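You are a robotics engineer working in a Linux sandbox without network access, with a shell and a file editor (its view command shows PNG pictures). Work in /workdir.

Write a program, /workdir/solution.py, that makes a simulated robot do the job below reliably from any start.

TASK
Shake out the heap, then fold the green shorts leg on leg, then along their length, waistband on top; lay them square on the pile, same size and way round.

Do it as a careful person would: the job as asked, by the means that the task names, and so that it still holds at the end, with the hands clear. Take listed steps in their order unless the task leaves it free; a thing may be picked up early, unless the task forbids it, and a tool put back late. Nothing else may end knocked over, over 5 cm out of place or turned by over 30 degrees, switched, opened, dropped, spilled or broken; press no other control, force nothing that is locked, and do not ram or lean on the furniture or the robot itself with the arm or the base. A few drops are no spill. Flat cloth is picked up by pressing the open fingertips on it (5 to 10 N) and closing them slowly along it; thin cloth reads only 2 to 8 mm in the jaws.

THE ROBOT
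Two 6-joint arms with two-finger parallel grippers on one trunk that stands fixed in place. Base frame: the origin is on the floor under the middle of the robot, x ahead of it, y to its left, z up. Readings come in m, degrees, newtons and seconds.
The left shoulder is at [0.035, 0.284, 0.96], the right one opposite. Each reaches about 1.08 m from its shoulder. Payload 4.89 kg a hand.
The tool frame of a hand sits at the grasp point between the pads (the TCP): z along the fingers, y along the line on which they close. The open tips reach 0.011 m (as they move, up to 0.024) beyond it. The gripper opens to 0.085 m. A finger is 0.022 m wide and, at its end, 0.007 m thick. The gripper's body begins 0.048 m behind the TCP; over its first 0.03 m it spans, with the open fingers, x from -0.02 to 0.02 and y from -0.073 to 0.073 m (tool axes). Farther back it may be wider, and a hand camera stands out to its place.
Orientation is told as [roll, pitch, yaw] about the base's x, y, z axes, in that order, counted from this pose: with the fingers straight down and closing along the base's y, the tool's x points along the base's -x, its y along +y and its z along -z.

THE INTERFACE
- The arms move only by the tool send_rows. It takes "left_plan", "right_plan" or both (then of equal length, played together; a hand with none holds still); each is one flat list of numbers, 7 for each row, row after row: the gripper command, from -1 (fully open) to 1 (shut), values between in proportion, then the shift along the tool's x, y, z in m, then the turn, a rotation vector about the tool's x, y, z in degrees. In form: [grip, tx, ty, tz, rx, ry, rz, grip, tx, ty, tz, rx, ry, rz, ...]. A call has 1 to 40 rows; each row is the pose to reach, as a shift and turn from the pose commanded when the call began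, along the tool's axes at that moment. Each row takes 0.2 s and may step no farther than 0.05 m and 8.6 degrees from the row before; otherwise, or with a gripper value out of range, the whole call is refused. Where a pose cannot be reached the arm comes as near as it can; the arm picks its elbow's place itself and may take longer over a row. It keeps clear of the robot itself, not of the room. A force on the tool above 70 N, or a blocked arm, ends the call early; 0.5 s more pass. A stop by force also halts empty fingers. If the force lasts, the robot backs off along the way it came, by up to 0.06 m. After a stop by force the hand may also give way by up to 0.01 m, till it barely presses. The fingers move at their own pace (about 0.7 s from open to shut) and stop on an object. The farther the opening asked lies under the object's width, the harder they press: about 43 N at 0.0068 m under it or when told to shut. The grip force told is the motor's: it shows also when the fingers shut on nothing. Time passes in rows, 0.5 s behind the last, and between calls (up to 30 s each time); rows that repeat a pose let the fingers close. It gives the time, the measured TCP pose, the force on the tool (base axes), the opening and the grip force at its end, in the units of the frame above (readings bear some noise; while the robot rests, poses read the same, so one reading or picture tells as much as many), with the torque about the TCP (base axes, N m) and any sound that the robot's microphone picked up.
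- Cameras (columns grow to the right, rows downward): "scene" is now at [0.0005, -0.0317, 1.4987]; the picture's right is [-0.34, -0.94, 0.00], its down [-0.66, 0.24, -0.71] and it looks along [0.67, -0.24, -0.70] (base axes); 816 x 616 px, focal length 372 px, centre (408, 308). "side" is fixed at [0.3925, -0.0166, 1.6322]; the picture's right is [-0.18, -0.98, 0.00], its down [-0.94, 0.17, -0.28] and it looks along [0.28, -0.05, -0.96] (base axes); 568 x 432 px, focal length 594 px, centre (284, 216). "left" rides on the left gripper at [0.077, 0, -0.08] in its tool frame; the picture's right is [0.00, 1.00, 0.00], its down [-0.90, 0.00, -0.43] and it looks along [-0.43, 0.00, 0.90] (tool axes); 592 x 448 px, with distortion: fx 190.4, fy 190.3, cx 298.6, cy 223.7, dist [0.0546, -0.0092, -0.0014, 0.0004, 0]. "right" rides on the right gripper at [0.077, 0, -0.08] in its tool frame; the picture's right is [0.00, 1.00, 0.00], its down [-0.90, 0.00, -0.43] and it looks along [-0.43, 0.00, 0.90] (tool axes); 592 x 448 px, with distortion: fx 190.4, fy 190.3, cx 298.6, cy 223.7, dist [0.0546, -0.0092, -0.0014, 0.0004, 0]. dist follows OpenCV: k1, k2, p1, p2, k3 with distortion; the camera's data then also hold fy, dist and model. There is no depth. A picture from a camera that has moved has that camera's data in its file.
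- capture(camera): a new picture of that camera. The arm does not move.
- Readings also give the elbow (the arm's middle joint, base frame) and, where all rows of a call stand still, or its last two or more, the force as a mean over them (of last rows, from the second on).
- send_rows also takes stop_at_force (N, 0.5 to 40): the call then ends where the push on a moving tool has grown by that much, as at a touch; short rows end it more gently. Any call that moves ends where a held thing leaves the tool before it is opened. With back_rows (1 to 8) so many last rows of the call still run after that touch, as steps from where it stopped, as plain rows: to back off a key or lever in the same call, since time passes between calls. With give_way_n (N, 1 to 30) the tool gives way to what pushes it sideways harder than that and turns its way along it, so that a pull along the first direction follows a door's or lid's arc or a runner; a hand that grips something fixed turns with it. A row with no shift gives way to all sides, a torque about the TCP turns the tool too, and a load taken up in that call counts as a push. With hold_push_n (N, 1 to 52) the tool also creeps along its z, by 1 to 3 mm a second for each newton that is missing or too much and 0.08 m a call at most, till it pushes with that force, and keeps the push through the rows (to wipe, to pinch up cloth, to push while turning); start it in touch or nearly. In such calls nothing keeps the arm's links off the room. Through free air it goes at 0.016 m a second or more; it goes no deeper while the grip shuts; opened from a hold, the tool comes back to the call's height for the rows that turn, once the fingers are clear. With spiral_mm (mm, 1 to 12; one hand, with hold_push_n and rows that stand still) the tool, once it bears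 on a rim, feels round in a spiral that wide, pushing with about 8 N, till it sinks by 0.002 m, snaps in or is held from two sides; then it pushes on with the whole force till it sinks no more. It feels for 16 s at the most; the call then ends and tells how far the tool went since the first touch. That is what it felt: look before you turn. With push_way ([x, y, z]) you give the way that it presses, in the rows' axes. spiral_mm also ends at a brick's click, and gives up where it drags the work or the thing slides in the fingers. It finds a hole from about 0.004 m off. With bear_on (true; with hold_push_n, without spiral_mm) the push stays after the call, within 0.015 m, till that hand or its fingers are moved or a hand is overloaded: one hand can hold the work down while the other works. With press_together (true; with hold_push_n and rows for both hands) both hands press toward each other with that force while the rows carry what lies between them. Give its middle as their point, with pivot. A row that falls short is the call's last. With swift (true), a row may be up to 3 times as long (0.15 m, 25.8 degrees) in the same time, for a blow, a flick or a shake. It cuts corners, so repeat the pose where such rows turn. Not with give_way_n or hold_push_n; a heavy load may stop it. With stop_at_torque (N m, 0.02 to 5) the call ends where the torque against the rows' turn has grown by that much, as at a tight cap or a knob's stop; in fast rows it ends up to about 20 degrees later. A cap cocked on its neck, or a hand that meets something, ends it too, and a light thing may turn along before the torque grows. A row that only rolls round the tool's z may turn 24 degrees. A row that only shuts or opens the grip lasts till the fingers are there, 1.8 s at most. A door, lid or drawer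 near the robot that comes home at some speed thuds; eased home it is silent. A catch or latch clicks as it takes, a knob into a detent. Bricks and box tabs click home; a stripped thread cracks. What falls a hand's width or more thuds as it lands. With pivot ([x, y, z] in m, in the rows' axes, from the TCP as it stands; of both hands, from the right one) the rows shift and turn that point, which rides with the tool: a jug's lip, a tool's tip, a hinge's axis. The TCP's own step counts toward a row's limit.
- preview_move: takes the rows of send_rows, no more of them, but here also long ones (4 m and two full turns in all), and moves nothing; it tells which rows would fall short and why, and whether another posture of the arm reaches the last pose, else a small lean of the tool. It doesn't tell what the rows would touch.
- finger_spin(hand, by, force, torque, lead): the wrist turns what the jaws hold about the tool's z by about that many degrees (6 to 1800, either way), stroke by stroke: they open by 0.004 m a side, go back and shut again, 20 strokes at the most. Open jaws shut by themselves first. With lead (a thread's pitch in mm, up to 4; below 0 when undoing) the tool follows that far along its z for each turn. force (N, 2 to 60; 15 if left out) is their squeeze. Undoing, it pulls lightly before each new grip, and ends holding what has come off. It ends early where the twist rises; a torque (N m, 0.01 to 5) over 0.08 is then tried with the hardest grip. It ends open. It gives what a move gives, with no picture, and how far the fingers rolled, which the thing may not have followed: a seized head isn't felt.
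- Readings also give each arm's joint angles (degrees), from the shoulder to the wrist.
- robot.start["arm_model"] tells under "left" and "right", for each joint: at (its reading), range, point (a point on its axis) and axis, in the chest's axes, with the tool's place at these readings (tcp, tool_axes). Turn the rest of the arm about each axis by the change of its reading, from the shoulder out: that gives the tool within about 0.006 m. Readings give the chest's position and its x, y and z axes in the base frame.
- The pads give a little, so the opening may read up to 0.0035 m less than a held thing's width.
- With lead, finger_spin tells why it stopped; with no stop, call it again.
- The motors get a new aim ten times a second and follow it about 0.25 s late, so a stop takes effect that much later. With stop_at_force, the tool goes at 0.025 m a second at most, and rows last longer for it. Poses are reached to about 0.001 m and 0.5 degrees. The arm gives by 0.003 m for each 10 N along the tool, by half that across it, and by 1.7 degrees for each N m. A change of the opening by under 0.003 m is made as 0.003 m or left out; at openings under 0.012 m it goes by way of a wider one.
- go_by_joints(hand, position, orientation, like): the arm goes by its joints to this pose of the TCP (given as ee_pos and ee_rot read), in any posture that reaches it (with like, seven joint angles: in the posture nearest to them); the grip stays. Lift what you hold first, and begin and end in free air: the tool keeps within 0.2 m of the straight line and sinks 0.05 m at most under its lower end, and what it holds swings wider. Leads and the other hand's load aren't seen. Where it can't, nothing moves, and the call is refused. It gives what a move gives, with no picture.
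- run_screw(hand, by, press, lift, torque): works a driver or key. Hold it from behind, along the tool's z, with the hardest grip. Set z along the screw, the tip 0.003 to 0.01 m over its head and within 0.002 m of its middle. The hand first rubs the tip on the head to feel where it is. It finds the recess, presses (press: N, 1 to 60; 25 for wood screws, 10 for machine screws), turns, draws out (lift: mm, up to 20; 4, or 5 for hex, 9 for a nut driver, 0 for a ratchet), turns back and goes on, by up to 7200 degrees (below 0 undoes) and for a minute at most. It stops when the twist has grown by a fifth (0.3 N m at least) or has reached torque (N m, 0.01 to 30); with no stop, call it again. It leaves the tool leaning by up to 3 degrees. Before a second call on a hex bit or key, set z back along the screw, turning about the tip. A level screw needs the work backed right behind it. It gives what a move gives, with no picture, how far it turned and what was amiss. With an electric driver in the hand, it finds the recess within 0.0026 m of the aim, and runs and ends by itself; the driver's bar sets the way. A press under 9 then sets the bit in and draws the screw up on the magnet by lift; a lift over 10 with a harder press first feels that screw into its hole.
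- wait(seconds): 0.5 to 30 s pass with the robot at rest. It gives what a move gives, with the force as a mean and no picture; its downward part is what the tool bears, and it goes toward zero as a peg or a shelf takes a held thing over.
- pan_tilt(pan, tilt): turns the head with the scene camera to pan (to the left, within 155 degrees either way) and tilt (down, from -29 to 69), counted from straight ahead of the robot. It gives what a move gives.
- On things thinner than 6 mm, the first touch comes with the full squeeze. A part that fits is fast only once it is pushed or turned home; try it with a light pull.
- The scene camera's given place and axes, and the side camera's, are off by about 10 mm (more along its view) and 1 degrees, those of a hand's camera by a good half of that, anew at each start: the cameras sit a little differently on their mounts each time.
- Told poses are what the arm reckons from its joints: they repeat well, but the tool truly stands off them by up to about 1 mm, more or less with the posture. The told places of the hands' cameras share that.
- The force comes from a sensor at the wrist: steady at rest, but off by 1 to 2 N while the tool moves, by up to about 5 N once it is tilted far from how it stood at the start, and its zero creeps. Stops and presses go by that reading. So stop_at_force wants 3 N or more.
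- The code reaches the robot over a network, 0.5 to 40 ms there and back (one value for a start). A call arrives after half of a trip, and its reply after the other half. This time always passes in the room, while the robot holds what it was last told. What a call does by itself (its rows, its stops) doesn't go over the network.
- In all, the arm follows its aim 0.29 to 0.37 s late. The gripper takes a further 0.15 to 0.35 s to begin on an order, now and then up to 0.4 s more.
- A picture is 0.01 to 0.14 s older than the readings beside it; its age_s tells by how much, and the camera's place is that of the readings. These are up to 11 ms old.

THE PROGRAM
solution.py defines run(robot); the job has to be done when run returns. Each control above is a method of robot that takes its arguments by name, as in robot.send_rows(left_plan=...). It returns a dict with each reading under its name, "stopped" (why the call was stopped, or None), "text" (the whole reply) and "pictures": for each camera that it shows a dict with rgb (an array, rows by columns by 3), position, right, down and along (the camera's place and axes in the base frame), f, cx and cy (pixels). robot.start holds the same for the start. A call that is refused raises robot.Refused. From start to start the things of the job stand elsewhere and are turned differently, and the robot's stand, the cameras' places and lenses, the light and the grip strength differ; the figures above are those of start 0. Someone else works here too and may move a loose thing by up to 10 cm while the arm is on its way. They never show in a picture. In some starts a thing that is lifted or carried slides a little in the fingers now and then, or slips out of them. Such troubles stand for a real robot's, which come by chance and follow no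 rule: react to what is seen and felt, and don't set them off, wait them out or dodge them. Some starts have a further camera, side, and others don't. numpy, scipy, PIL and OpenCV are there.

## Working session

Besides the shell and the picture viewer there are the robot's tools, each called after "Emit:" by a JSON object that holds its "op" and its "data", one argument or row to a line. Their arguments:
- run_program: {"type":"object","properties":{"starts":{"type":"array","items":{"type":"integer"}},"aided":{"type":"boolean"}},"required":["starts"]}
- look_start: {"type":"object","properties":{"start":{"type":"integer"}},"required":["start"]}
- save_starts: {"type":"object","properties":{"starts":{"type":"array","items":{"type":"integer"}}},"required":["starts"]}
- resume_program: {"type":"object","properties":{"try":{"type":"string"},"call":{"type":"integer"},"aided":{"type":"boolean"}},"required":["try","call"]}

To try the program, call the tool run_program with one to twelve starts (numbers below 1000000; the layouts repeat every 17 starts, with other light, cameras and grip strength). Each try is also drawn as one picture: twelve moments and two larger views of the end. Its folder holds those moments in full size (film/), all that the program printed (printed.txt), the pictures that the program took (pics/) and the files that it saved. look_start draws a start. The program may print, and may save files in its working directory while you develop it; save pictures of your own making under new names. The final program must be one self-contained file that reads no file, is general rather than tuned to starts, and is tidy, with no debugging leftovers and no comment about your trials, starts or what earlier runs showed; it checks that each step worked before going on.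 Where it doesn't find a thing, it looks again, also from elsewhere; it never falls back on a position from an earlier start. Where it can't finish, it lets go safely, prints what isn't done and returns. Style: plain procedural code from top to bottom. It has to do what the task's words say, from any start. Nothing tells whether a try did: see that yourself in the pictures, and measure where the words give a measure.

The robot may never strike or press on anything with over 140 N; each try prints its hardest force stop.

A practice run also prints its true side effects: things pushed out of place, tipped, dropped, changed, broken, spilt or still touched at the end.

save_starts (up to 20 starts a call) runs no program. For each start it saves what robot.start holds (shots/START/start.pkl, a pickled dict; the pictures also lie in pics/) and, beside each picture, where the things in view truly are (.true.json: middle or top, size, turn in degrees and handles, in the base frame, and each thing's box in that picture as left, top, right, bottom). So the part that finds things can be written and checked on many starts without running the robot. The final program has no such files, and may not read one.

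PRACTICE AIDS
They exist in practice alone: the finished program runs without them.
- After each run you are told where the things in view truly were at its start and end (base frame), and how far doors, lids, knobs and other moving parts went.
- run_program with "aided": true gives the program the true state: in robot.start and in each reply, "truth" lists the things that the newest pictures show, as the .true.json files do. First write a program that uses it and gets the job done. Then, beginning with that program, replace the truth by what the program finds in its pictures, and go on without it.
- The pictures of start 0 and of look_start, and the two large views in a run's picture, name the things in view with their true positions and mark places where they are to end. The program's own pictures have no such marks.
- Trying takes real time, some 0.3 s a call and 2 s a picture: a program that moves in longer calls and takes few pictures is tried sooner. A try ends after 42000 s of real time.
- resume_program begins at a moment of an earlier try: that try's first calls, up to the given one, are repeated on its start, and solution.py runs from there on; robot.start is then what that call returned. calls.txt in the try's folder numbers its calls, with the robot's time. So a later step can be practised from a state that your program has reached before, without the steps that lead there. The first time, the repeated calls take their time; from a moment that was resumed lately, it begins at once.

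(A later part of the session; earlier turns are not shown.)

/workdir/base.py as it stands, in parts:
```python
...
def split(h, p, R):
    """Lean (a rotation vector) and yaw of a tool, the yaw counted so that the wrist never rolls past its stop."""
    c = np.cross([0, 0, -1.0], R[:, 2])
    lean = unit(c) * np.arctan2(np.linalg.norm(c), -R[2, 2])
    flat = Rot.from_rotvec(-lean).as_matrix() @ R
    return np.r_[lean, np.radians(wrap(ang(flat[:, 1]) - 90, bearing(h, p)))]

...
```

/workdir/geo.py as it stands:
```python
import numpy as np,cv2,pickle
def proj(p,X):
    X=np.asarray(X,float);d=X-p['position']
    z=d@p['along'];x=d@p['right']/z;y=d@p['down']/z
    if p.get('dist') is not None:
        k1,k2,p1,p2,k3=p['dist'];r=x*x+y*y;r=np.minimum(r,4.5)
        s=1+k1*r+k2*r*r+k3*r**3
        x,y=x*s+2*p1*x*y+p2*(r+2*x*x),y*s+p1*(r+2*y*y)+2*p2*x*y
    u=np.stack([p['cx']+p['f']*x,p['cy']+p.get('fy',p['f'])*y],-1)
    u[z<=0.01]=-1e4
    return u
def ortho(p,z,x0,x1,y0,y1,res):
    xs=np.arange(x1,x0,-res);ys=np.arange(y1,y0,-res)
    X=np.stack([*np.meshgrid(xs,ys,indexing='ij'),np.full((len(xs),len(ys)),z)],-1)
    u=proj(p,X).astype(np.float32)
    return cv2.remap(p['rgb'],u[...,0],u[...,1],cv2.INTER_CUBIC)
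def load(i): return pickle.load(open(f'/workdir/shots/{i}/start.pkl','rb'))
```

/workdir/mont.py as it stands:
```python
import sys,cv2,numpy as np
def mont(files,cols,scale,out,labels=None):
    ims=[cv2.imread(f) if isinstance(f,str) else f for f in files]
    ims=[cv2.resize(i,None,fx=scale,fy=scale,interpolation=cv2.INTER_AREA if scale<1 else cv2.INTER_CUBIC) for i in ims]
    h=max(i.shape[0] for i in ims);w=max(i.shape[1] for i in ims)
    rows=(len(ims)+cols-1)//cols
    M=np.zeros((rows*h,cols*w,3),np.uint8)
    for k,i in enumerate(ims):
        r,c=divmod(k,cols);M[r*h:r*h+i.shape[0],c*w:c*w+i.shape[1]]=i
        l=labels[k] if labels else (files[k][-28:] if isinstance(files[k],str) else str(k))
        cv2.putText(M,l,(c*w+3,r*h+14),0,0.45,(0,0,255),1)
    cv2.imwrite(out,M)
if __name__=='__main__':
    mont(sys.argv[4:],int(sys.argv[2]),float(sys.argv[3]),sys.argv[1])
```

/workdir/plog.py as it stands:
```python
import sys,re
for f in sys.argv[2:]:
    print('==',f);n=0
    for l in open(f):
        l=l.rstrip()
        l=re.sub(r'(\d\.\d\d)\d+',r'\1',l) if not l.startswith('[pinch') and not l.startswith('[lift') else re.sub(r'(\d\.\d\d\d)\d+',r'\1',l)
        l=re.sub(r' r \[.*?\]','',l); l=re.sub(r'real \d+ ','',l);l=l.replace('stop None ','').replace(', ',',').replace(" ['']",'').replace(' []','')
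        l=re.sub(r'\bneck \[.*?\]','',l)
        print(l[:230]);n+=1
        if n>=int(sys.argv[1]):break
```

```bash
cd /workdir; cat > sm.py <<'E'
import sys,glob,pickle,cv2,numpy as np
from mont import mont
# sm.py out cols scale run starts tags
out,cols,scale,run=sys.argv[1],int(sys.argv[2]),float(sys.argv[3]),sys.argv[4]
ims=[];lab=[]
for s in sys.argv[5].split(','):
    for t in sys.argv[6].split(','):
        f=sorted(glob.glob(f'runs/{run}_start{s}/snap_*{t}*.pkl'))
        if not f: ims.append(np.zeros((10,10,3),np.uint8));lab.append('');continue
        p=pickle.load(open(f[0],'rb'));im=p['rgb'][...,::-1].copy()
        if im.shape[1]>700: im=cv2.resize(im,(592,448),interpolation=cv2.INTER_AREA)
        ims.append(im);lab.append(s+' '+f[0].split('snap_')[1][:-4])
mont(ims,cols,scale,out,lab)
E
python3 sm.py tmp/a.png 6 0.55 006 0,3,8,15,1,2 04_scene,06_,07_scene,10_,11_scene,15_scene; python3 sm.py tmp/b.png 6 0.55 006 4,5,6,7,9,11 04_scene,06_,07_scene,10_,11_scene,15_scene
```

```text
(no output)
```

```bash
cd /workdir; for s in 0 1 2 3 4 5 6 7 8 9 11 15; do echo -n "$s: "; grep -E '^\[(lifted|pinched|at)\]' runs/006_start$s/printed.txt | head -7 | python3 -c "
import sys,re
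for l in sys.stdin:
    w=re.findall(r' w (\d\.\d+)',l); st='LEFT' if 'left the tool' in l else 'FORCE' if 'force on the' in l else ''
    print(l[1:4],st,w[0][2:],w[1][2:],end=' | ')
print()"; done; grep -n "lifted" runs/005_start*/printed.txt | cut -c1-330 | head -4; sed -n 1,200p e2.py | grep -n "0.80" 
```

```text
0: lif LEFT 0853 0036 | at]  0508 0000 | pin  0044 0000 | lif  0040 0853 | at]  0040 0500 | pin  0040 0040 | at]  0404 0400 | 
1: lif LEFT 0851 0000 | at] FORCE 0505 0000 | pin  0000 0000 | lif LEFT 0000 0851 | at]  0000 0502 | pin  0000 0023 | at]  0403 0396 | 
2: lif LEFT 0852 0000 | at] FORCE 0501 0000 | pin  0000 0000 | lif LEFT 0000 0861 | at]  0000 0507 | pin  0000 0045 | at]  0447 0447 | 
3: lif LEFT 0850 0000 | at] FORCE 0503 0000 | pin LEFT 0000 0000 | lif LEFT 0000 0846 | at]  0000 0503 | pin  0000 0086 | at]  0410 0406 | 
4: lif LEFT 0852 0000 | at]  0504 0000 | pin  0096 0000 | lif  0079 0852 | at]  0079 0509 | pin  0079 0029 | at]  0396 0396 | 
5: lif LEFT 0852 0000 | at] FORCE 0504 0000 | pin  0000 0000 | lif LEFT 0000 0852 | at]  0000 0540 | pin  0000 0000 | at]  0408 0415 | 
6: lif LEFT 0852 0000 | at] FORCE 0512 0000 | pin LEFT 0000 0000 | lif LEFT 0000 0857 | at]  0000 0508 | pin  0000 0068 | at]  0399 0405 | 
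7: lif LEFT 0851 0000 | at] FORCE 0504 0000 | pin  0000 0000 | lif LEFT 0000 0867 | at]  0000 0504 | pin  0000 0055 | at]  0400 0405 | 
8: lif LEFT 0851 0313 | at] FORCE 0513 0000 | pin LEFT 0253 0000 | lif LEFT 0000 0851 | at]  0000 0499 | pin  0000 0071 | at]  0405 0400 | 
9: lif LEFT 0851 0429 | at] FORCE 0522 0037 | pin  0000 0037 | lif LEFT 0000 0851 | at]  0000 0500 | pin  0000 0030 | at]  0403 0396 | 
11: lif LEFT 0853 0000 | at]  0500 0000 | pin  0065 0000 | lif  0048 0847 | at]  0048 0503 | pin  0048 0068 | at]  0405 0401 | 
15: lif  0853 0000 | at] FORCE 0504 0000 | pin LEFT 0000 0000 | lif LEFT 0000 0848 | at]  0000 0504 | pin  0000 0071 | at]  0407 0405 | 
runs/005_start15/printed.txt:5:[lifted] real 282 t 7.2 stop None | l p [0.55, 0.4501, 1.0499] r [0.0, 0.2, -45.0] f [-0.1, 0.0, -0.2] w 0.0853 | r p [0.521, 0.0449, 1.378] r [11.9, -15.9, -1.6] f [0.6, 0.3, -2.9] w 0.0108 
runs/005_start15/printed.txt:19:[lifted] real 1067 t 31.8 stop None | l p [0.5218, 0.044, 1.5376] r [13.0, -37.8, -49.3] f [-1.4, 0.0, -1.3] w 0.0020 | r p [0.4238, -0.2559, 1.0493] r [0.0, 0.3, 59.8] f [-0.4, -0.2, -1.7] w 0.0853 
runs/005_start3/printed.txt:5:[lifted] real 301 t 8.3 stop None | l p [0.5493, 0.4493, 1.05] r [0.0, -0.1, -44.9] f [-0.1, -0.4, 0.5] w 0.0850 | r p [0.6937, -0.0545, 1.3792] r [11.9, -27.6, -2.8] f [-0.3, 1.0, -1.6] w 0.0062 
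runs/005_start3/printed.txt:19:[lifted] real 844 t 29.0 stop None | l p [0.6943, -0.0532, 1.5364] r [29.3, -60.4, -62.1] f [1.0, -0.1, -2.8] w 0.0039 | r p [0.5933, -0.3538, 1.0497] r [0.1, 0.3, 60.0] f [-0.6, 0.5, -0.9] w 0.0850 
42:    go({"right": (at(c, 0.92), rot()), "left": ([0.55, 0.45, 1.05], rot(-45))}, {"right": (at(c, 0.80),)})
```

View /workdir/tmp/a.png

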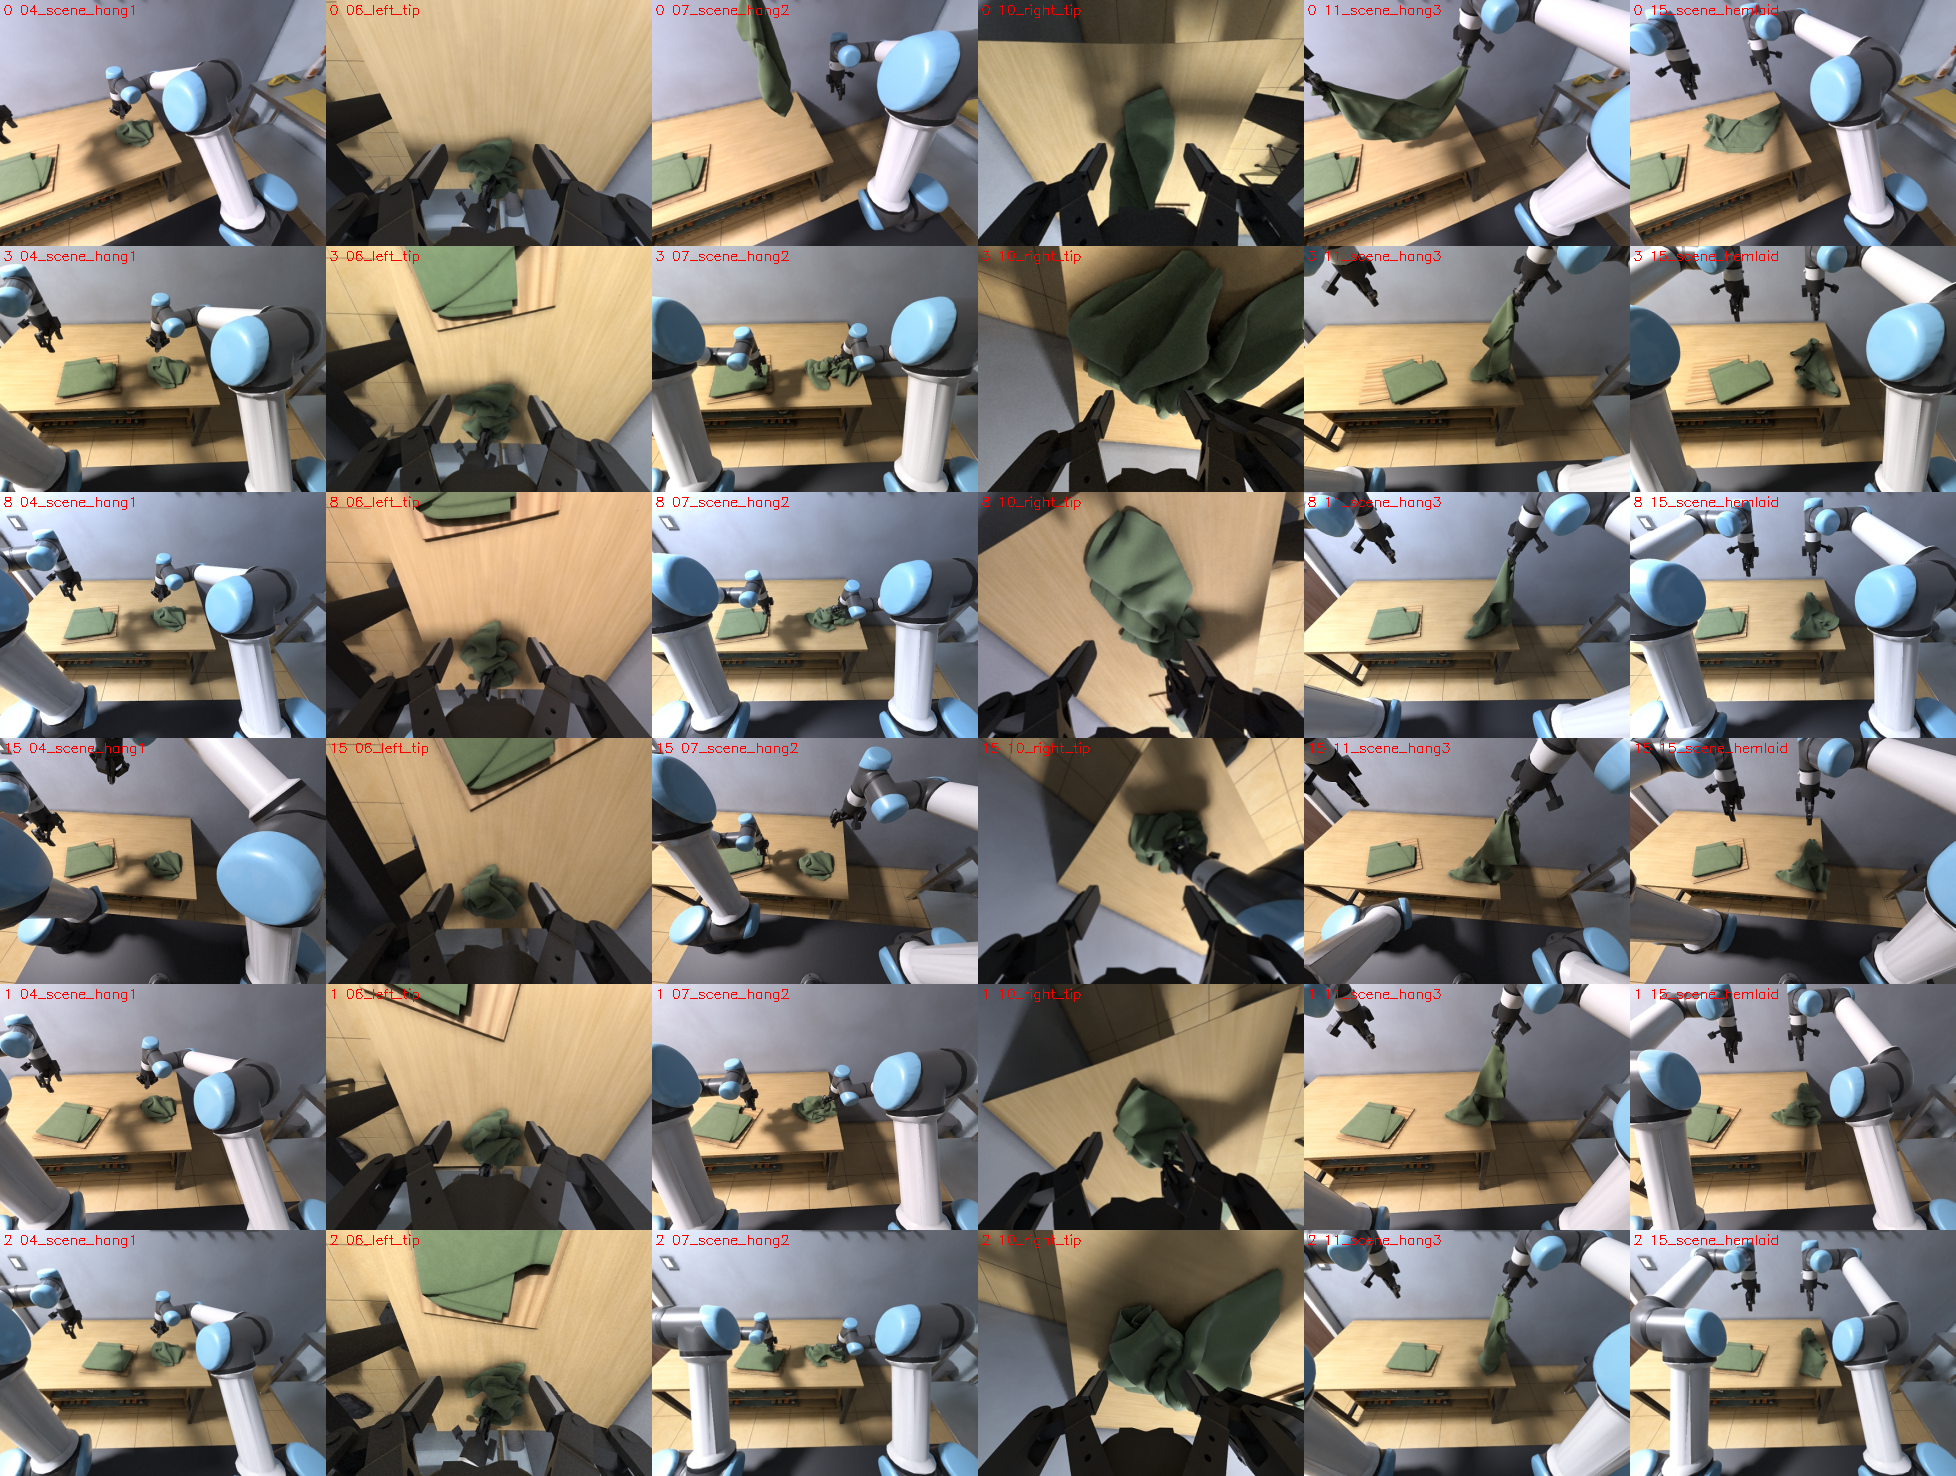

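```bash
cd /workdir; python3 sm.py tmp/a.png 5 0.66 006 0,4 11_scene,13_left,14_right,16_,17_,18_,19_,20_,24_,26_; for s in 0 4; do python3 plog.py 200 runs/006_start$s/printed.txt | grep -A1 -E '^\[(spread|look|waist hold|seam hold|laid|pinched)' | grep -v '^--' | cut -c1-200 | sed -n 5,26p; done
```

```text
[spread] t 46.5 | l p [0.59,0.27,1.25] f [0.5,-1.0,-1.0] w 0.00 | r p [0.59,-0.23,1.24] f [1.3,1.3,-0.7] w 0.00
    H [[0.63,0.30,1.13],[0.57,-0.24,1.21]] W [[0.64,-0.03,0.81],[0.60,0.29,0.96]]  open 0.17
[laid] t 51.8 | l p [0.93,0.25,0.81] f [0.2,0.5,1.1] w 0.00 | r p [0.93,-0.20,0.80] f [0.6,0.5,1.3] w 0.00
    H [[0.91,0.29,0.74],[0.91,-0.21,0.77]] W [[0.57,-0.02,0.74],[0.74,0.29,0.75]]  open 0.58
[look hemlaid] t 56.5 | l p [0.71,0.19,1.13] f [-0.3,-0.9,0.0] w 0.08 | r p [0.71,-0.14,1.12] f [0.3,-0.1,0.1] w 0.08
    H [[0.91,0.29,0.74],[0.93,-0.26,0.77]] W [[0.57,-0.02,0.74],[0.74,0.29,0.75]]  open 0.61
[pinched] t 63.1 | l p [0.751,0.261,0.767] f [0.9,-0.2,6.3] w 0.006 | r p [0.605,-0.015,0.767] f [-0.5,-0.6,6.9] w 0.008
    H [[0.91,0.3,0.74],[0.92,-0.26,0.77]] W [[0.57,-0.02,0.74],[0.74,0.28,0.74]]  open 0.58
[waist hold] t 66.7 | l p [0.88,0.18,1.29] f [1.2,-15.0,0.1] w 0.00 | r p [0.88,-0.15,1.29] f [1.4,17.2,0.1] w 0.00
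    H [[0.95,0.24,0.85],[0.97,-0.18,0.84]] W [[0.89,-0.17,1.25],[0.88,0.20,1.26]]  open 0.14
[laid] t 73.7 | l p [0.48,0.19,0.77] f [1.7,-23.0,4.8] w 0.00 | r p [0.48,-0.15,0.77] f [1.8,24.3,2.5] w 0.00
    H [[0.92,0.27,0.74],[0.93,-0.20,0.75]] W [[0.49,-0.16,0.74],[0.47,0.20,0.74]]  open 0.84
[look flat] t 81.1 | l p [0.69,0.19,1.13] f [0.0,-0.7,-0.1] w 0.08 | r p [0.69,-0.15,1.13] f [0.4,-0.7,0.2] w 0.08
    H [[0.92,0.27,0.74],[0.93,-0.20,0.75]] W [[0.49,-0.16,0.74],[0.47,0.2,0.74]]  open 0.84
[pinched] t 91.8 | l p [0.903,0.256,0.766] f [0.5,0.0,7.7] w 0.002 | r p [0.508,0.185,0.767] f [1.9,0.5,6.2] w 0.004
    H [[0.92,0.27,0.74],[0.93,-0.20,0.75]] W [[0.48,-0.15,0.74],[0.46,0.19,0.74]]  open 0.86
[seam hold] t 96.5 | l p [0.85,0.24,1.41] f [2.1,-5.1,1.1] w 0.00 | r p [0.85,-0.20,1.41] f [1.6,8.4,0.1] w 0.00
    H [[0.87,0.25,1.38],[0.96,0.05,0.85]] W [[0.88,-0.31,1.07],[0.86,-0.24,1.38]]  open 0.17
[laid] t 103.9 | l p [0.39,0.24,0.80] f [0.8,-8.3,0.6] w 0.00 | r p [0.37,-0.20,0.77] f [2.2,10.3,1.2] w 0.00
    H [[0.40,0.25,0.76],[0.89,0.07,0.75]] W [[0.69,-0.30,0.70],[0.37,-0.24,0.74]]  open 0.78
[look folded] t 116.6 | l p [0.77,0.19,1.12] f [0.4,-0.5,0.4] w 0.08 | r p [0.78,-0.14,1.13] f [0.5,-0.5,-0.3] w 0.08
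    H [[0.93,0.24,0.74],[0.90,0.07,0.74]] W [[0.71,-0.30,0.69],[0.96,-0.23,0.77]]  open 0.57
[spread] t 48.3 | l p [0.37,0.26,1.24] f [0.0,-2.0,-1.8] w 0.00 | r p [0.37,-0.25,1.24] f [-0.1,0.9,-1.2] w 0.00
    H [[0.39,0.26,1.16],[0.36,-0.27,1.20]] W [[0.41,-0.01,0.84],[0.44,0.30,1.01]]  open 0.16
[laid] t 53.9 | l p [0.71,0.23,0.80] f [-0.4,-1.5,-0.7] w 0.00 | r p [0.72,-0.22,0.81] f [-0.6,0.2,-0.1] w 0.00
    H [[0.70,0.23,0.76],[0.69,-0.25,0.78]] W [[0.36,0.00,0.74],[0.58,0.31,0.75]]  open 0.55
[look hemlaid] t 58.4 | l p [0.49,0.17,1.13] f [-1.1,-1.0,-0.2] w 0.08 | r p [0.49,-0.16,1.12] f [0.1,-0.3,-0.8] w 0.08
    H [[0.71,0.24,0.76],[0.68,-0.28,0.76]] W [[0.36,0.00,0.74],[0.58,0.31,0.75]]  open 0.6
[pinched] t 67.0 | l p [0.583,0.279,0.767] f [-6.4,-9.0,6.8] w 0.007 | r p [0.399,0.017,0.767] f [6.4,9.4,6.0] w 0.004
    H [[0.70,0.24,0.76],[0.67,-0.28,0.76]] W [[0.37,0.02,0.74],[0.57,0.30,0.74]]  open 0.58
[waist hold] t 70.5 | l p [0.66,0.17,1.29] f [0.8,-25.2,-1.7] w 0.00 | r p [0.67,-0.15,1.29] f [-0.5,25.0,-0.8] w 0.00
    H [[0.77,0.18,0.86],[0.76,-0.20,0.84]] W [[0.65,-0.16,1.25],[0.66,0.17,1.25]]  open 0.18
[laid] t 77.2 | l p [0.33,0.18,0.84] f [1.0,-47.6,-0.5] w 0.00 | r p [0.32,-0.17,0.83] f [-0.2,46.3,0.7] w 0.00
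    H [[0.77,0.23,0.74],[0.75,-0.27,0.75]] W [[0.31,-0.17,0.8],[0.31,0.17,0.79]]  open 0.87
[look flat] t 82.6 | l p [0.48,0.17,1.13] f [-0.8,-0.5,-0.1] w 0.08 | r p [0.48,-0.16,1.13] f [-0.3,-0.4,-0.4] w 0.08
    H [[0.73,0.25,0.74],[0.75,-0.27,0.75]] W [[0.30,-0.22,0.74],[0.34,0.05,0.77]]  open 0.83
[pinched] t 94.3 | l p [0.331,-0.204,0.766] f [-0.6,0.5,6.4] w 0.005 | r p [0.731,-0.252,0.766] f [0.6,1.3,5.7] w 0.002
    H [[0.73,0.25,0.74],[0.75,-0.26,0.74]] W [[0.30,-0.21,0.74],[0.33,0.04,0.78]]  open 0.83
[seam hold] t 98.9 | l p [0.64,0.23,1.41] f [-0.1,-2.3,-1.4] w 0.00 | r p [0.63,-0.22,1.41] f [0.3,1.8,-0.8] w 0.00
    H [[0.77,-0.00,0.84],[0.64,-0.23,1.37]] W [[0.64,0.25,1.38],[0.68,0.32,1.07]]  open 0.17
[laid] t 105.2 | l p [0.28,0.23,0.91] f [0.6,-2.7,-0.7] w 0.00 | r p [0.28,-0.22,0.91] f [0.5,1.3,0.1] w 0.00
    H [[0.72,0.00,0.74],[0.29,-0.23,0.86]] W [[0.29,0.24,0.88],[0.45,0.29,0.75]]  open 0.53
[look folded] t 116.9 | l p [0.56,0.17,1.12] f [-1.1,-0.5,-0.7] w 0.08 | r p [0.56,-0.16,1.12] f [0.3,-0.1,-0.9] w 0.08
    H [[0.73,0.0,0.74],[0.71,-0.23,0.74]] W [[0.74,0.24,0.76],[0.48,0.31,0.75]]  open 0.53
```

View /workdir/tmp/a.png

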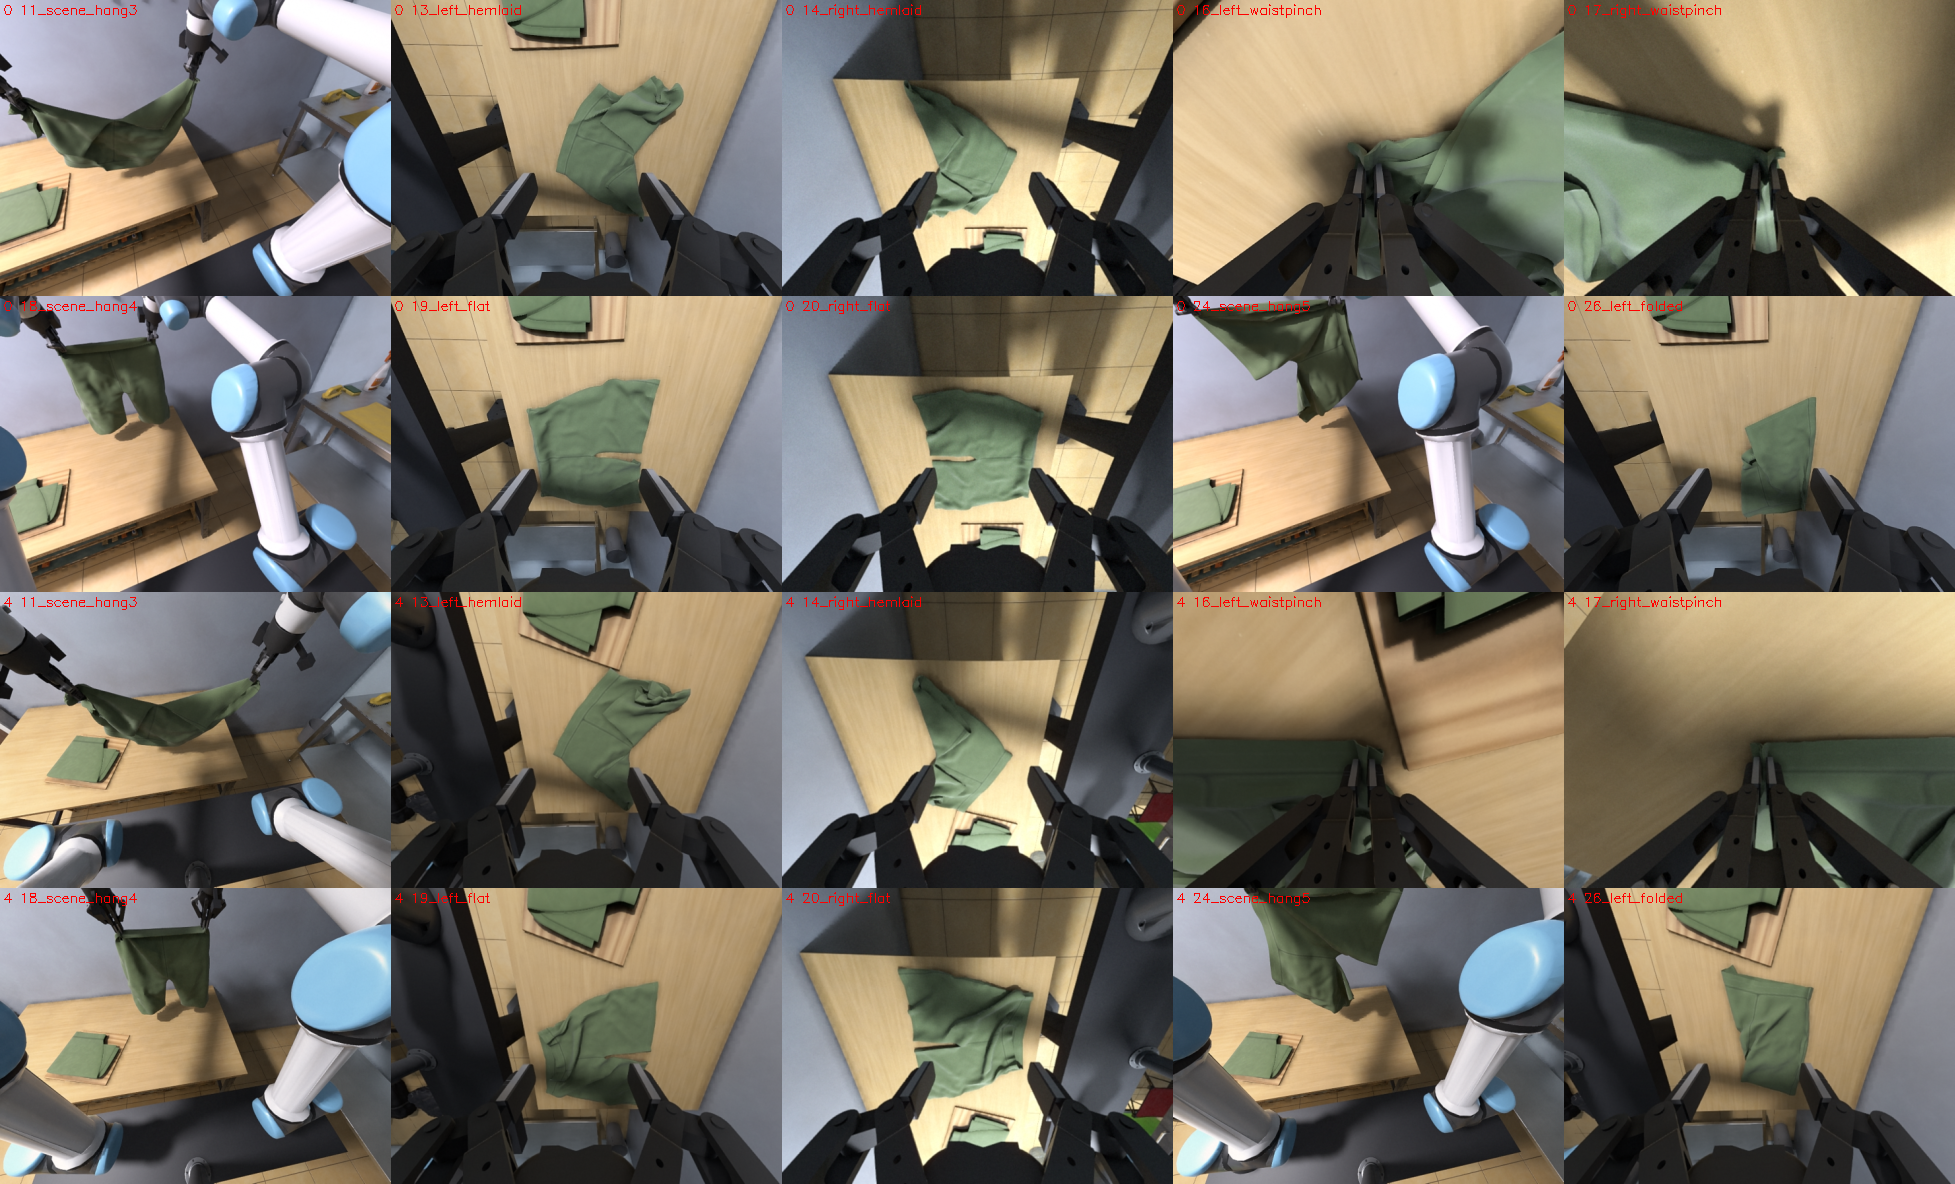

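```bash
cd /workdir; cat > tmp/o.py <<'E'
import sys;sys.path.insert(0,'/workdir')
import pickle,numpy as np,cv2,glob
from geo import *
from mont import mont
def grid(im,x1,y1,res):
    im=im.copy()
    for k in range(-20,20):
        r=int(round((x1-k*0.1)/res));c=int(round((y1-k*0.1)/res))
        if 0<=r<im.shape[0]: cv2.line(im,(0,r),(im.shape[1],r),(255,0,0),1);cv2.putText(im,'%.1f'%(k*.1),(0,r),0,0.4,(0,0,255))
        if 0<=c<im.shape[1]: cv2.line(im,(c,0),(c,im.shape[0]),(255,0,0),1);cv2.putText(im,'%.1f'%(k*.1),(c,30),0,0.4,(0,0,255))
    return im
ims=[]
for f,z,b in (('runs/006_start0/snap_19_left_flat.pkl',.745,(0.4,1.0,-0.3,0.4)),('runs/006_start0/snap_20_right_flat.pkl',.745,(0.4,1.0,-0.3,0.4)),('runs/006_start0/snap_01_left_survey.pkl',.78,(0.4,1.0,0.25,0.95)),('runs/006_start3/snap_01_left_survey.pkl',.78,(0.4,1.0,0.15,0.85))):
    p=pickle.load(open(f,'rb'))
    ims.append(grid(ortho(p,z,*b,0.001)[...,::-1],b[1],b[3],0.001))
    print([ (t['name'],{k:v for k,v in t.items() if k not in('name','box')}) for t in p['truth'] if 'short' in t['name'] or 'board' in t['name']][:4] if 'flat' not in f or 'left' in f else '')
mont(ims,2,1,'tmp/a.png')
E
python3 tmp/o.py | cut -c1-1500
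```

```text
[('green hiking shorts', {'centre': [0.685, 0.025, 0.747], 'corners': [[0.48, 0.209, 0.742], [0.483, -0.164, 0.755], [0.936, -0.22, 0.748], [0.925, 0.293, 0.748]], 'top_z': 0.78, 'own_corners': [[0.923, 0.279, 0.748], [0.936, -0.207, 0.752], [0.492, -0.167, 0.741], [0.478, 0.2, 0.741]], 'lies_open': 0.84, 'neck': [0.478, 0.014, 0.741]})]

[('green hiking shorts', {'centre': [0.713, -0.07, 0.773], 'corners': [[0.584, -0.078, 0.743], [0.693, -0.203, 0.748], [0.824, -0.15, 0.75], [0.772, 0.046, 0.742]], 'top_z': 0.86, 'own_corners': [[0.668, -0.052, 0.741], [0.653, -0.168, 0.741], [0.758, -0.201, 0.745], [0.809, -0.059, 0.743]], 'lies_open': 0.19, 'neck': [0.721, -0.149, 0.741]})]
[('green hiking shorts', {'centre': [0.692, -0.054, 0.773], 'corners': [[0.564, -0.032, 0.743], [0.641, -0.179, 0.748], [0.781, -0.158, 0.75], [0.776, 0.045, 0.742]], 'top_z': 0.86, 'own_corners': [[0.652, -0.026, 0.741], [0.611, -0.136, 0.741], [0.705, -0.192, 0.745], [0.788, -0.066, 0.743]], 'lies_open': 0.19, 'neck': [0.681, -0.133, 0.741]}), ('folded green shorts', {'centre': [0.663, 0.394, 0.773], 'size': [0.317, 0.278, 0.016], 'yaw': -78.0, 'tilt': 0, 'foot_top_z': [0.765, 0.781]}), ('folded green shorts', {'centre': [0.657, 0.399, 0.757], 'size': [0.317, 0.278, 0.016], 'yaw': -80.0, 'tilt': 0, 'foot_top_z': [0.746, 0.767]})]
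```

View /workdir/tmp/a.png

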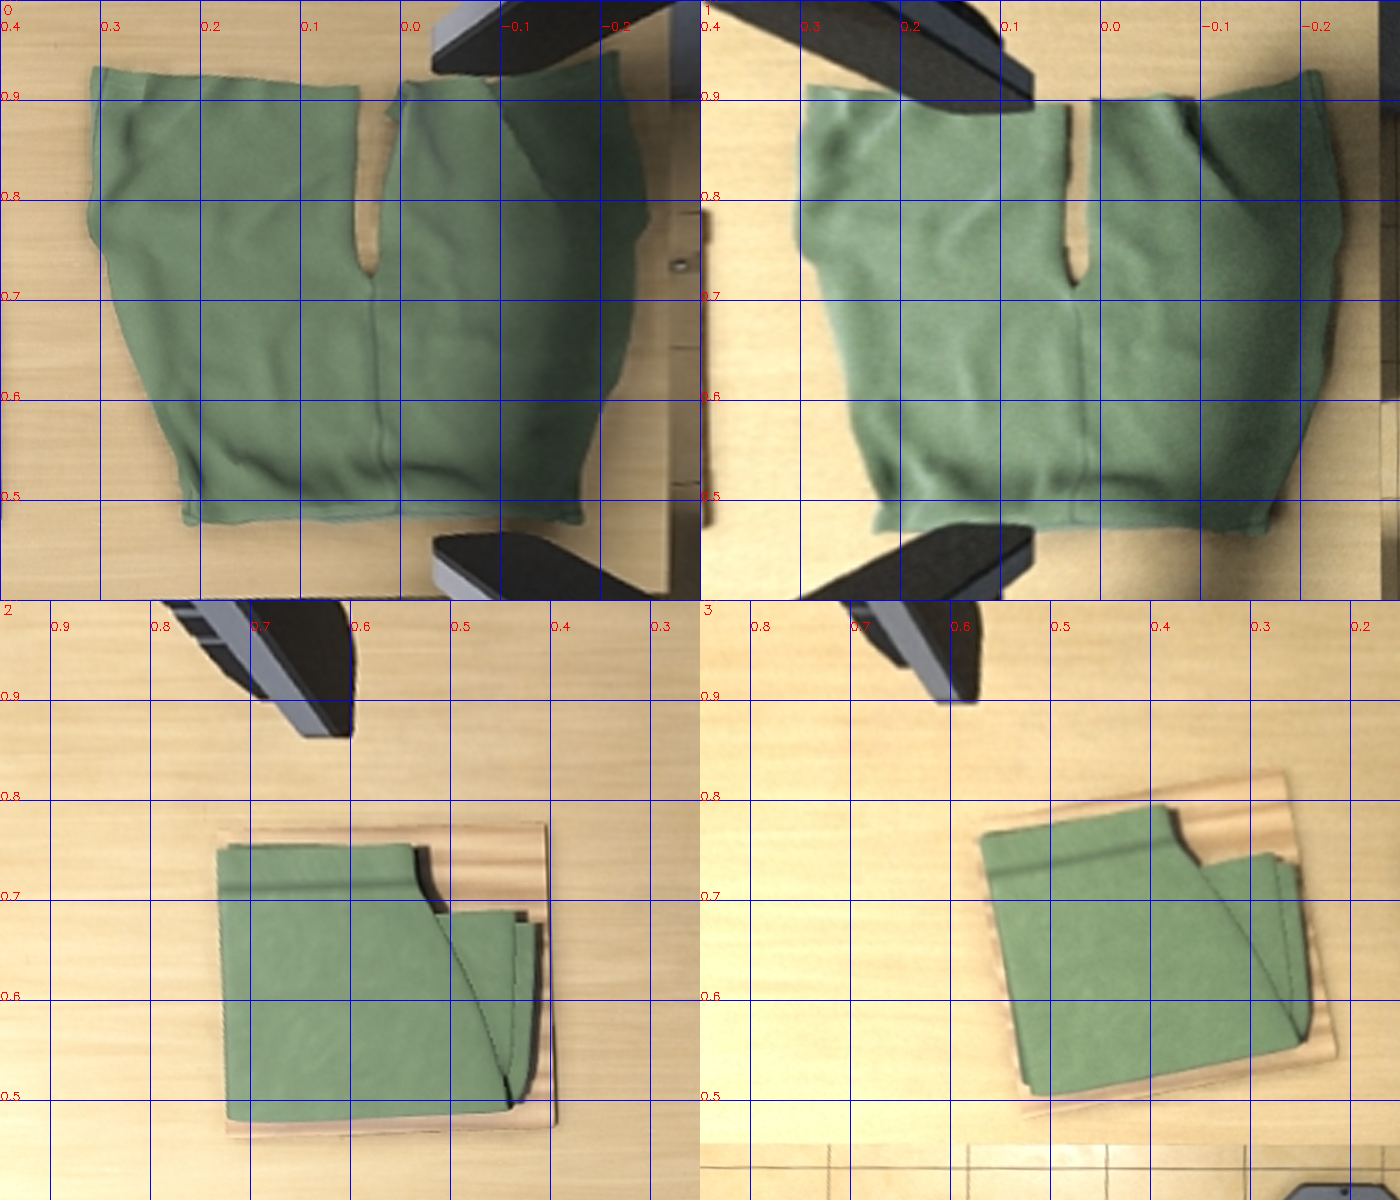

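```bash
cd /workdir; cat > tmp/o.py <<'E'
import sys;sys.path.insert(0,'/workdir')
import pickle,numpy as np,cv2,glob,json
from geo import *
from mont import mont
ims=[]
res=0.004;b=(0.0,1.4,-0.7,1.1)
for i in range(17):
    s=load(i)
    th={}
    for c in ('scene','left','right','side'):
        try:
            for t in json.load(open(f'shots/{i}/pics/000_{c}.true.json'))['things']: th.setdefault(t['name'],t)
        except Exception: pass
    print(i,'side' in s['pictures'],[(n[:8],t['centre'][:2],t.get('yaw')) for n,t in th.items() if 'short' in n or 'board' in n])
    im=ortho(s['pictures']['scene'],.74,*b,res)[...,::-1].copy()
    for h,yy in (('l',.42),('r',-.42)):
        for rad in (0.92,1.08): cv2.circle(im,(int((b[3]-yy)/res),int((b[1]-.06)/res)),int(rad/res),(0,0,255) if h=='r' else (255,0,0),1)
    ims.append(im)
mont(ims,4,1,'tmp/a.png')
E
python3 tmp/o.py | cut -c1-200
```

```text
0 True [('green hi', [0.713, -0.07], None)]
1 True [('green hi', [0.767, 0.003], None), ('folded g', [0.671, 0.523], -104.0), ('pile boa', [0.676, 0.528], -105.0)]
2 True [('green hi', [0.792, -0.047], None), ('folded g', [0.751, 0.352], -97.0), ('pile boa', [0.755, 0.357], -98.0)]
3 True [('green hi', [0.692, -0.054], None), ('folded g', [0.663, 0.394], -78.0), ('pile boa', [0.665, 0.4], -79.0)]
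4 True [('green hi', [0.499, -0.086], None)]
5 True [('green hi', [0.671, -0.013], None), ('folded g', [0.648, 0.513], -87.0), ('pile boa', [0.651, 0.518], -88.0)]
6 True [('green hi', [0.702, 0.03], None)]
7 True [('green hi', [0.694, 0.039], None), ('folded g', [0.672, 0.459], -71.0), ('pile boa', [0.674, 0.466], -72.0)]
8 True [('green hi', [0.709, -0.038], None), ('folded g', [0.674, 0.489], -80.0), ('pile boa', [0.677, 0.495], -81.0)]
9 True [('green hi', [0.68, -0.016], None), ('folded g', [0.695, 0.409], -84.0), ('pile boa', [0.699, 0.414], -85.0)]
10 True [('green hi', [0.449, -0.303], None), ('folded g', [0.414, 0.241], -78.0), ('pile boa', [0.416, 0.247], -79.0)]
11 True [('green hi', [0.51, -0.073], None), ('folded g', [0.52, 0.492], -106.0), ('pile boa', [0.525, 0.496], -107.0)]
12 True [('green hi', [0.569, -0.062], None)]
13 True [('green hi', [0.573, 0.204], None), ('folded g', [0.489, 0.74], -98.0), ('pile boa', [0.493, 0.744], -99.0)]
14 True [('green hi', [0.802, 0.126], None), ('folded g', [0.793, 0.517], -81.0), ('pile boa', [0.796, 0.523], -82.0)]
15 True [('green hi', [0.523, 0.044], None), ('folded g', [0.542, 0.548], -65.0), ('pile boa', [0.544, 0.554], -66.0)]
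16 True [('green hi', [0.781, 0.09], None), ('folded g', [0.754, 0.522], -98.0), ('pile boa', [0.759, 0.526], -99.0)]
```

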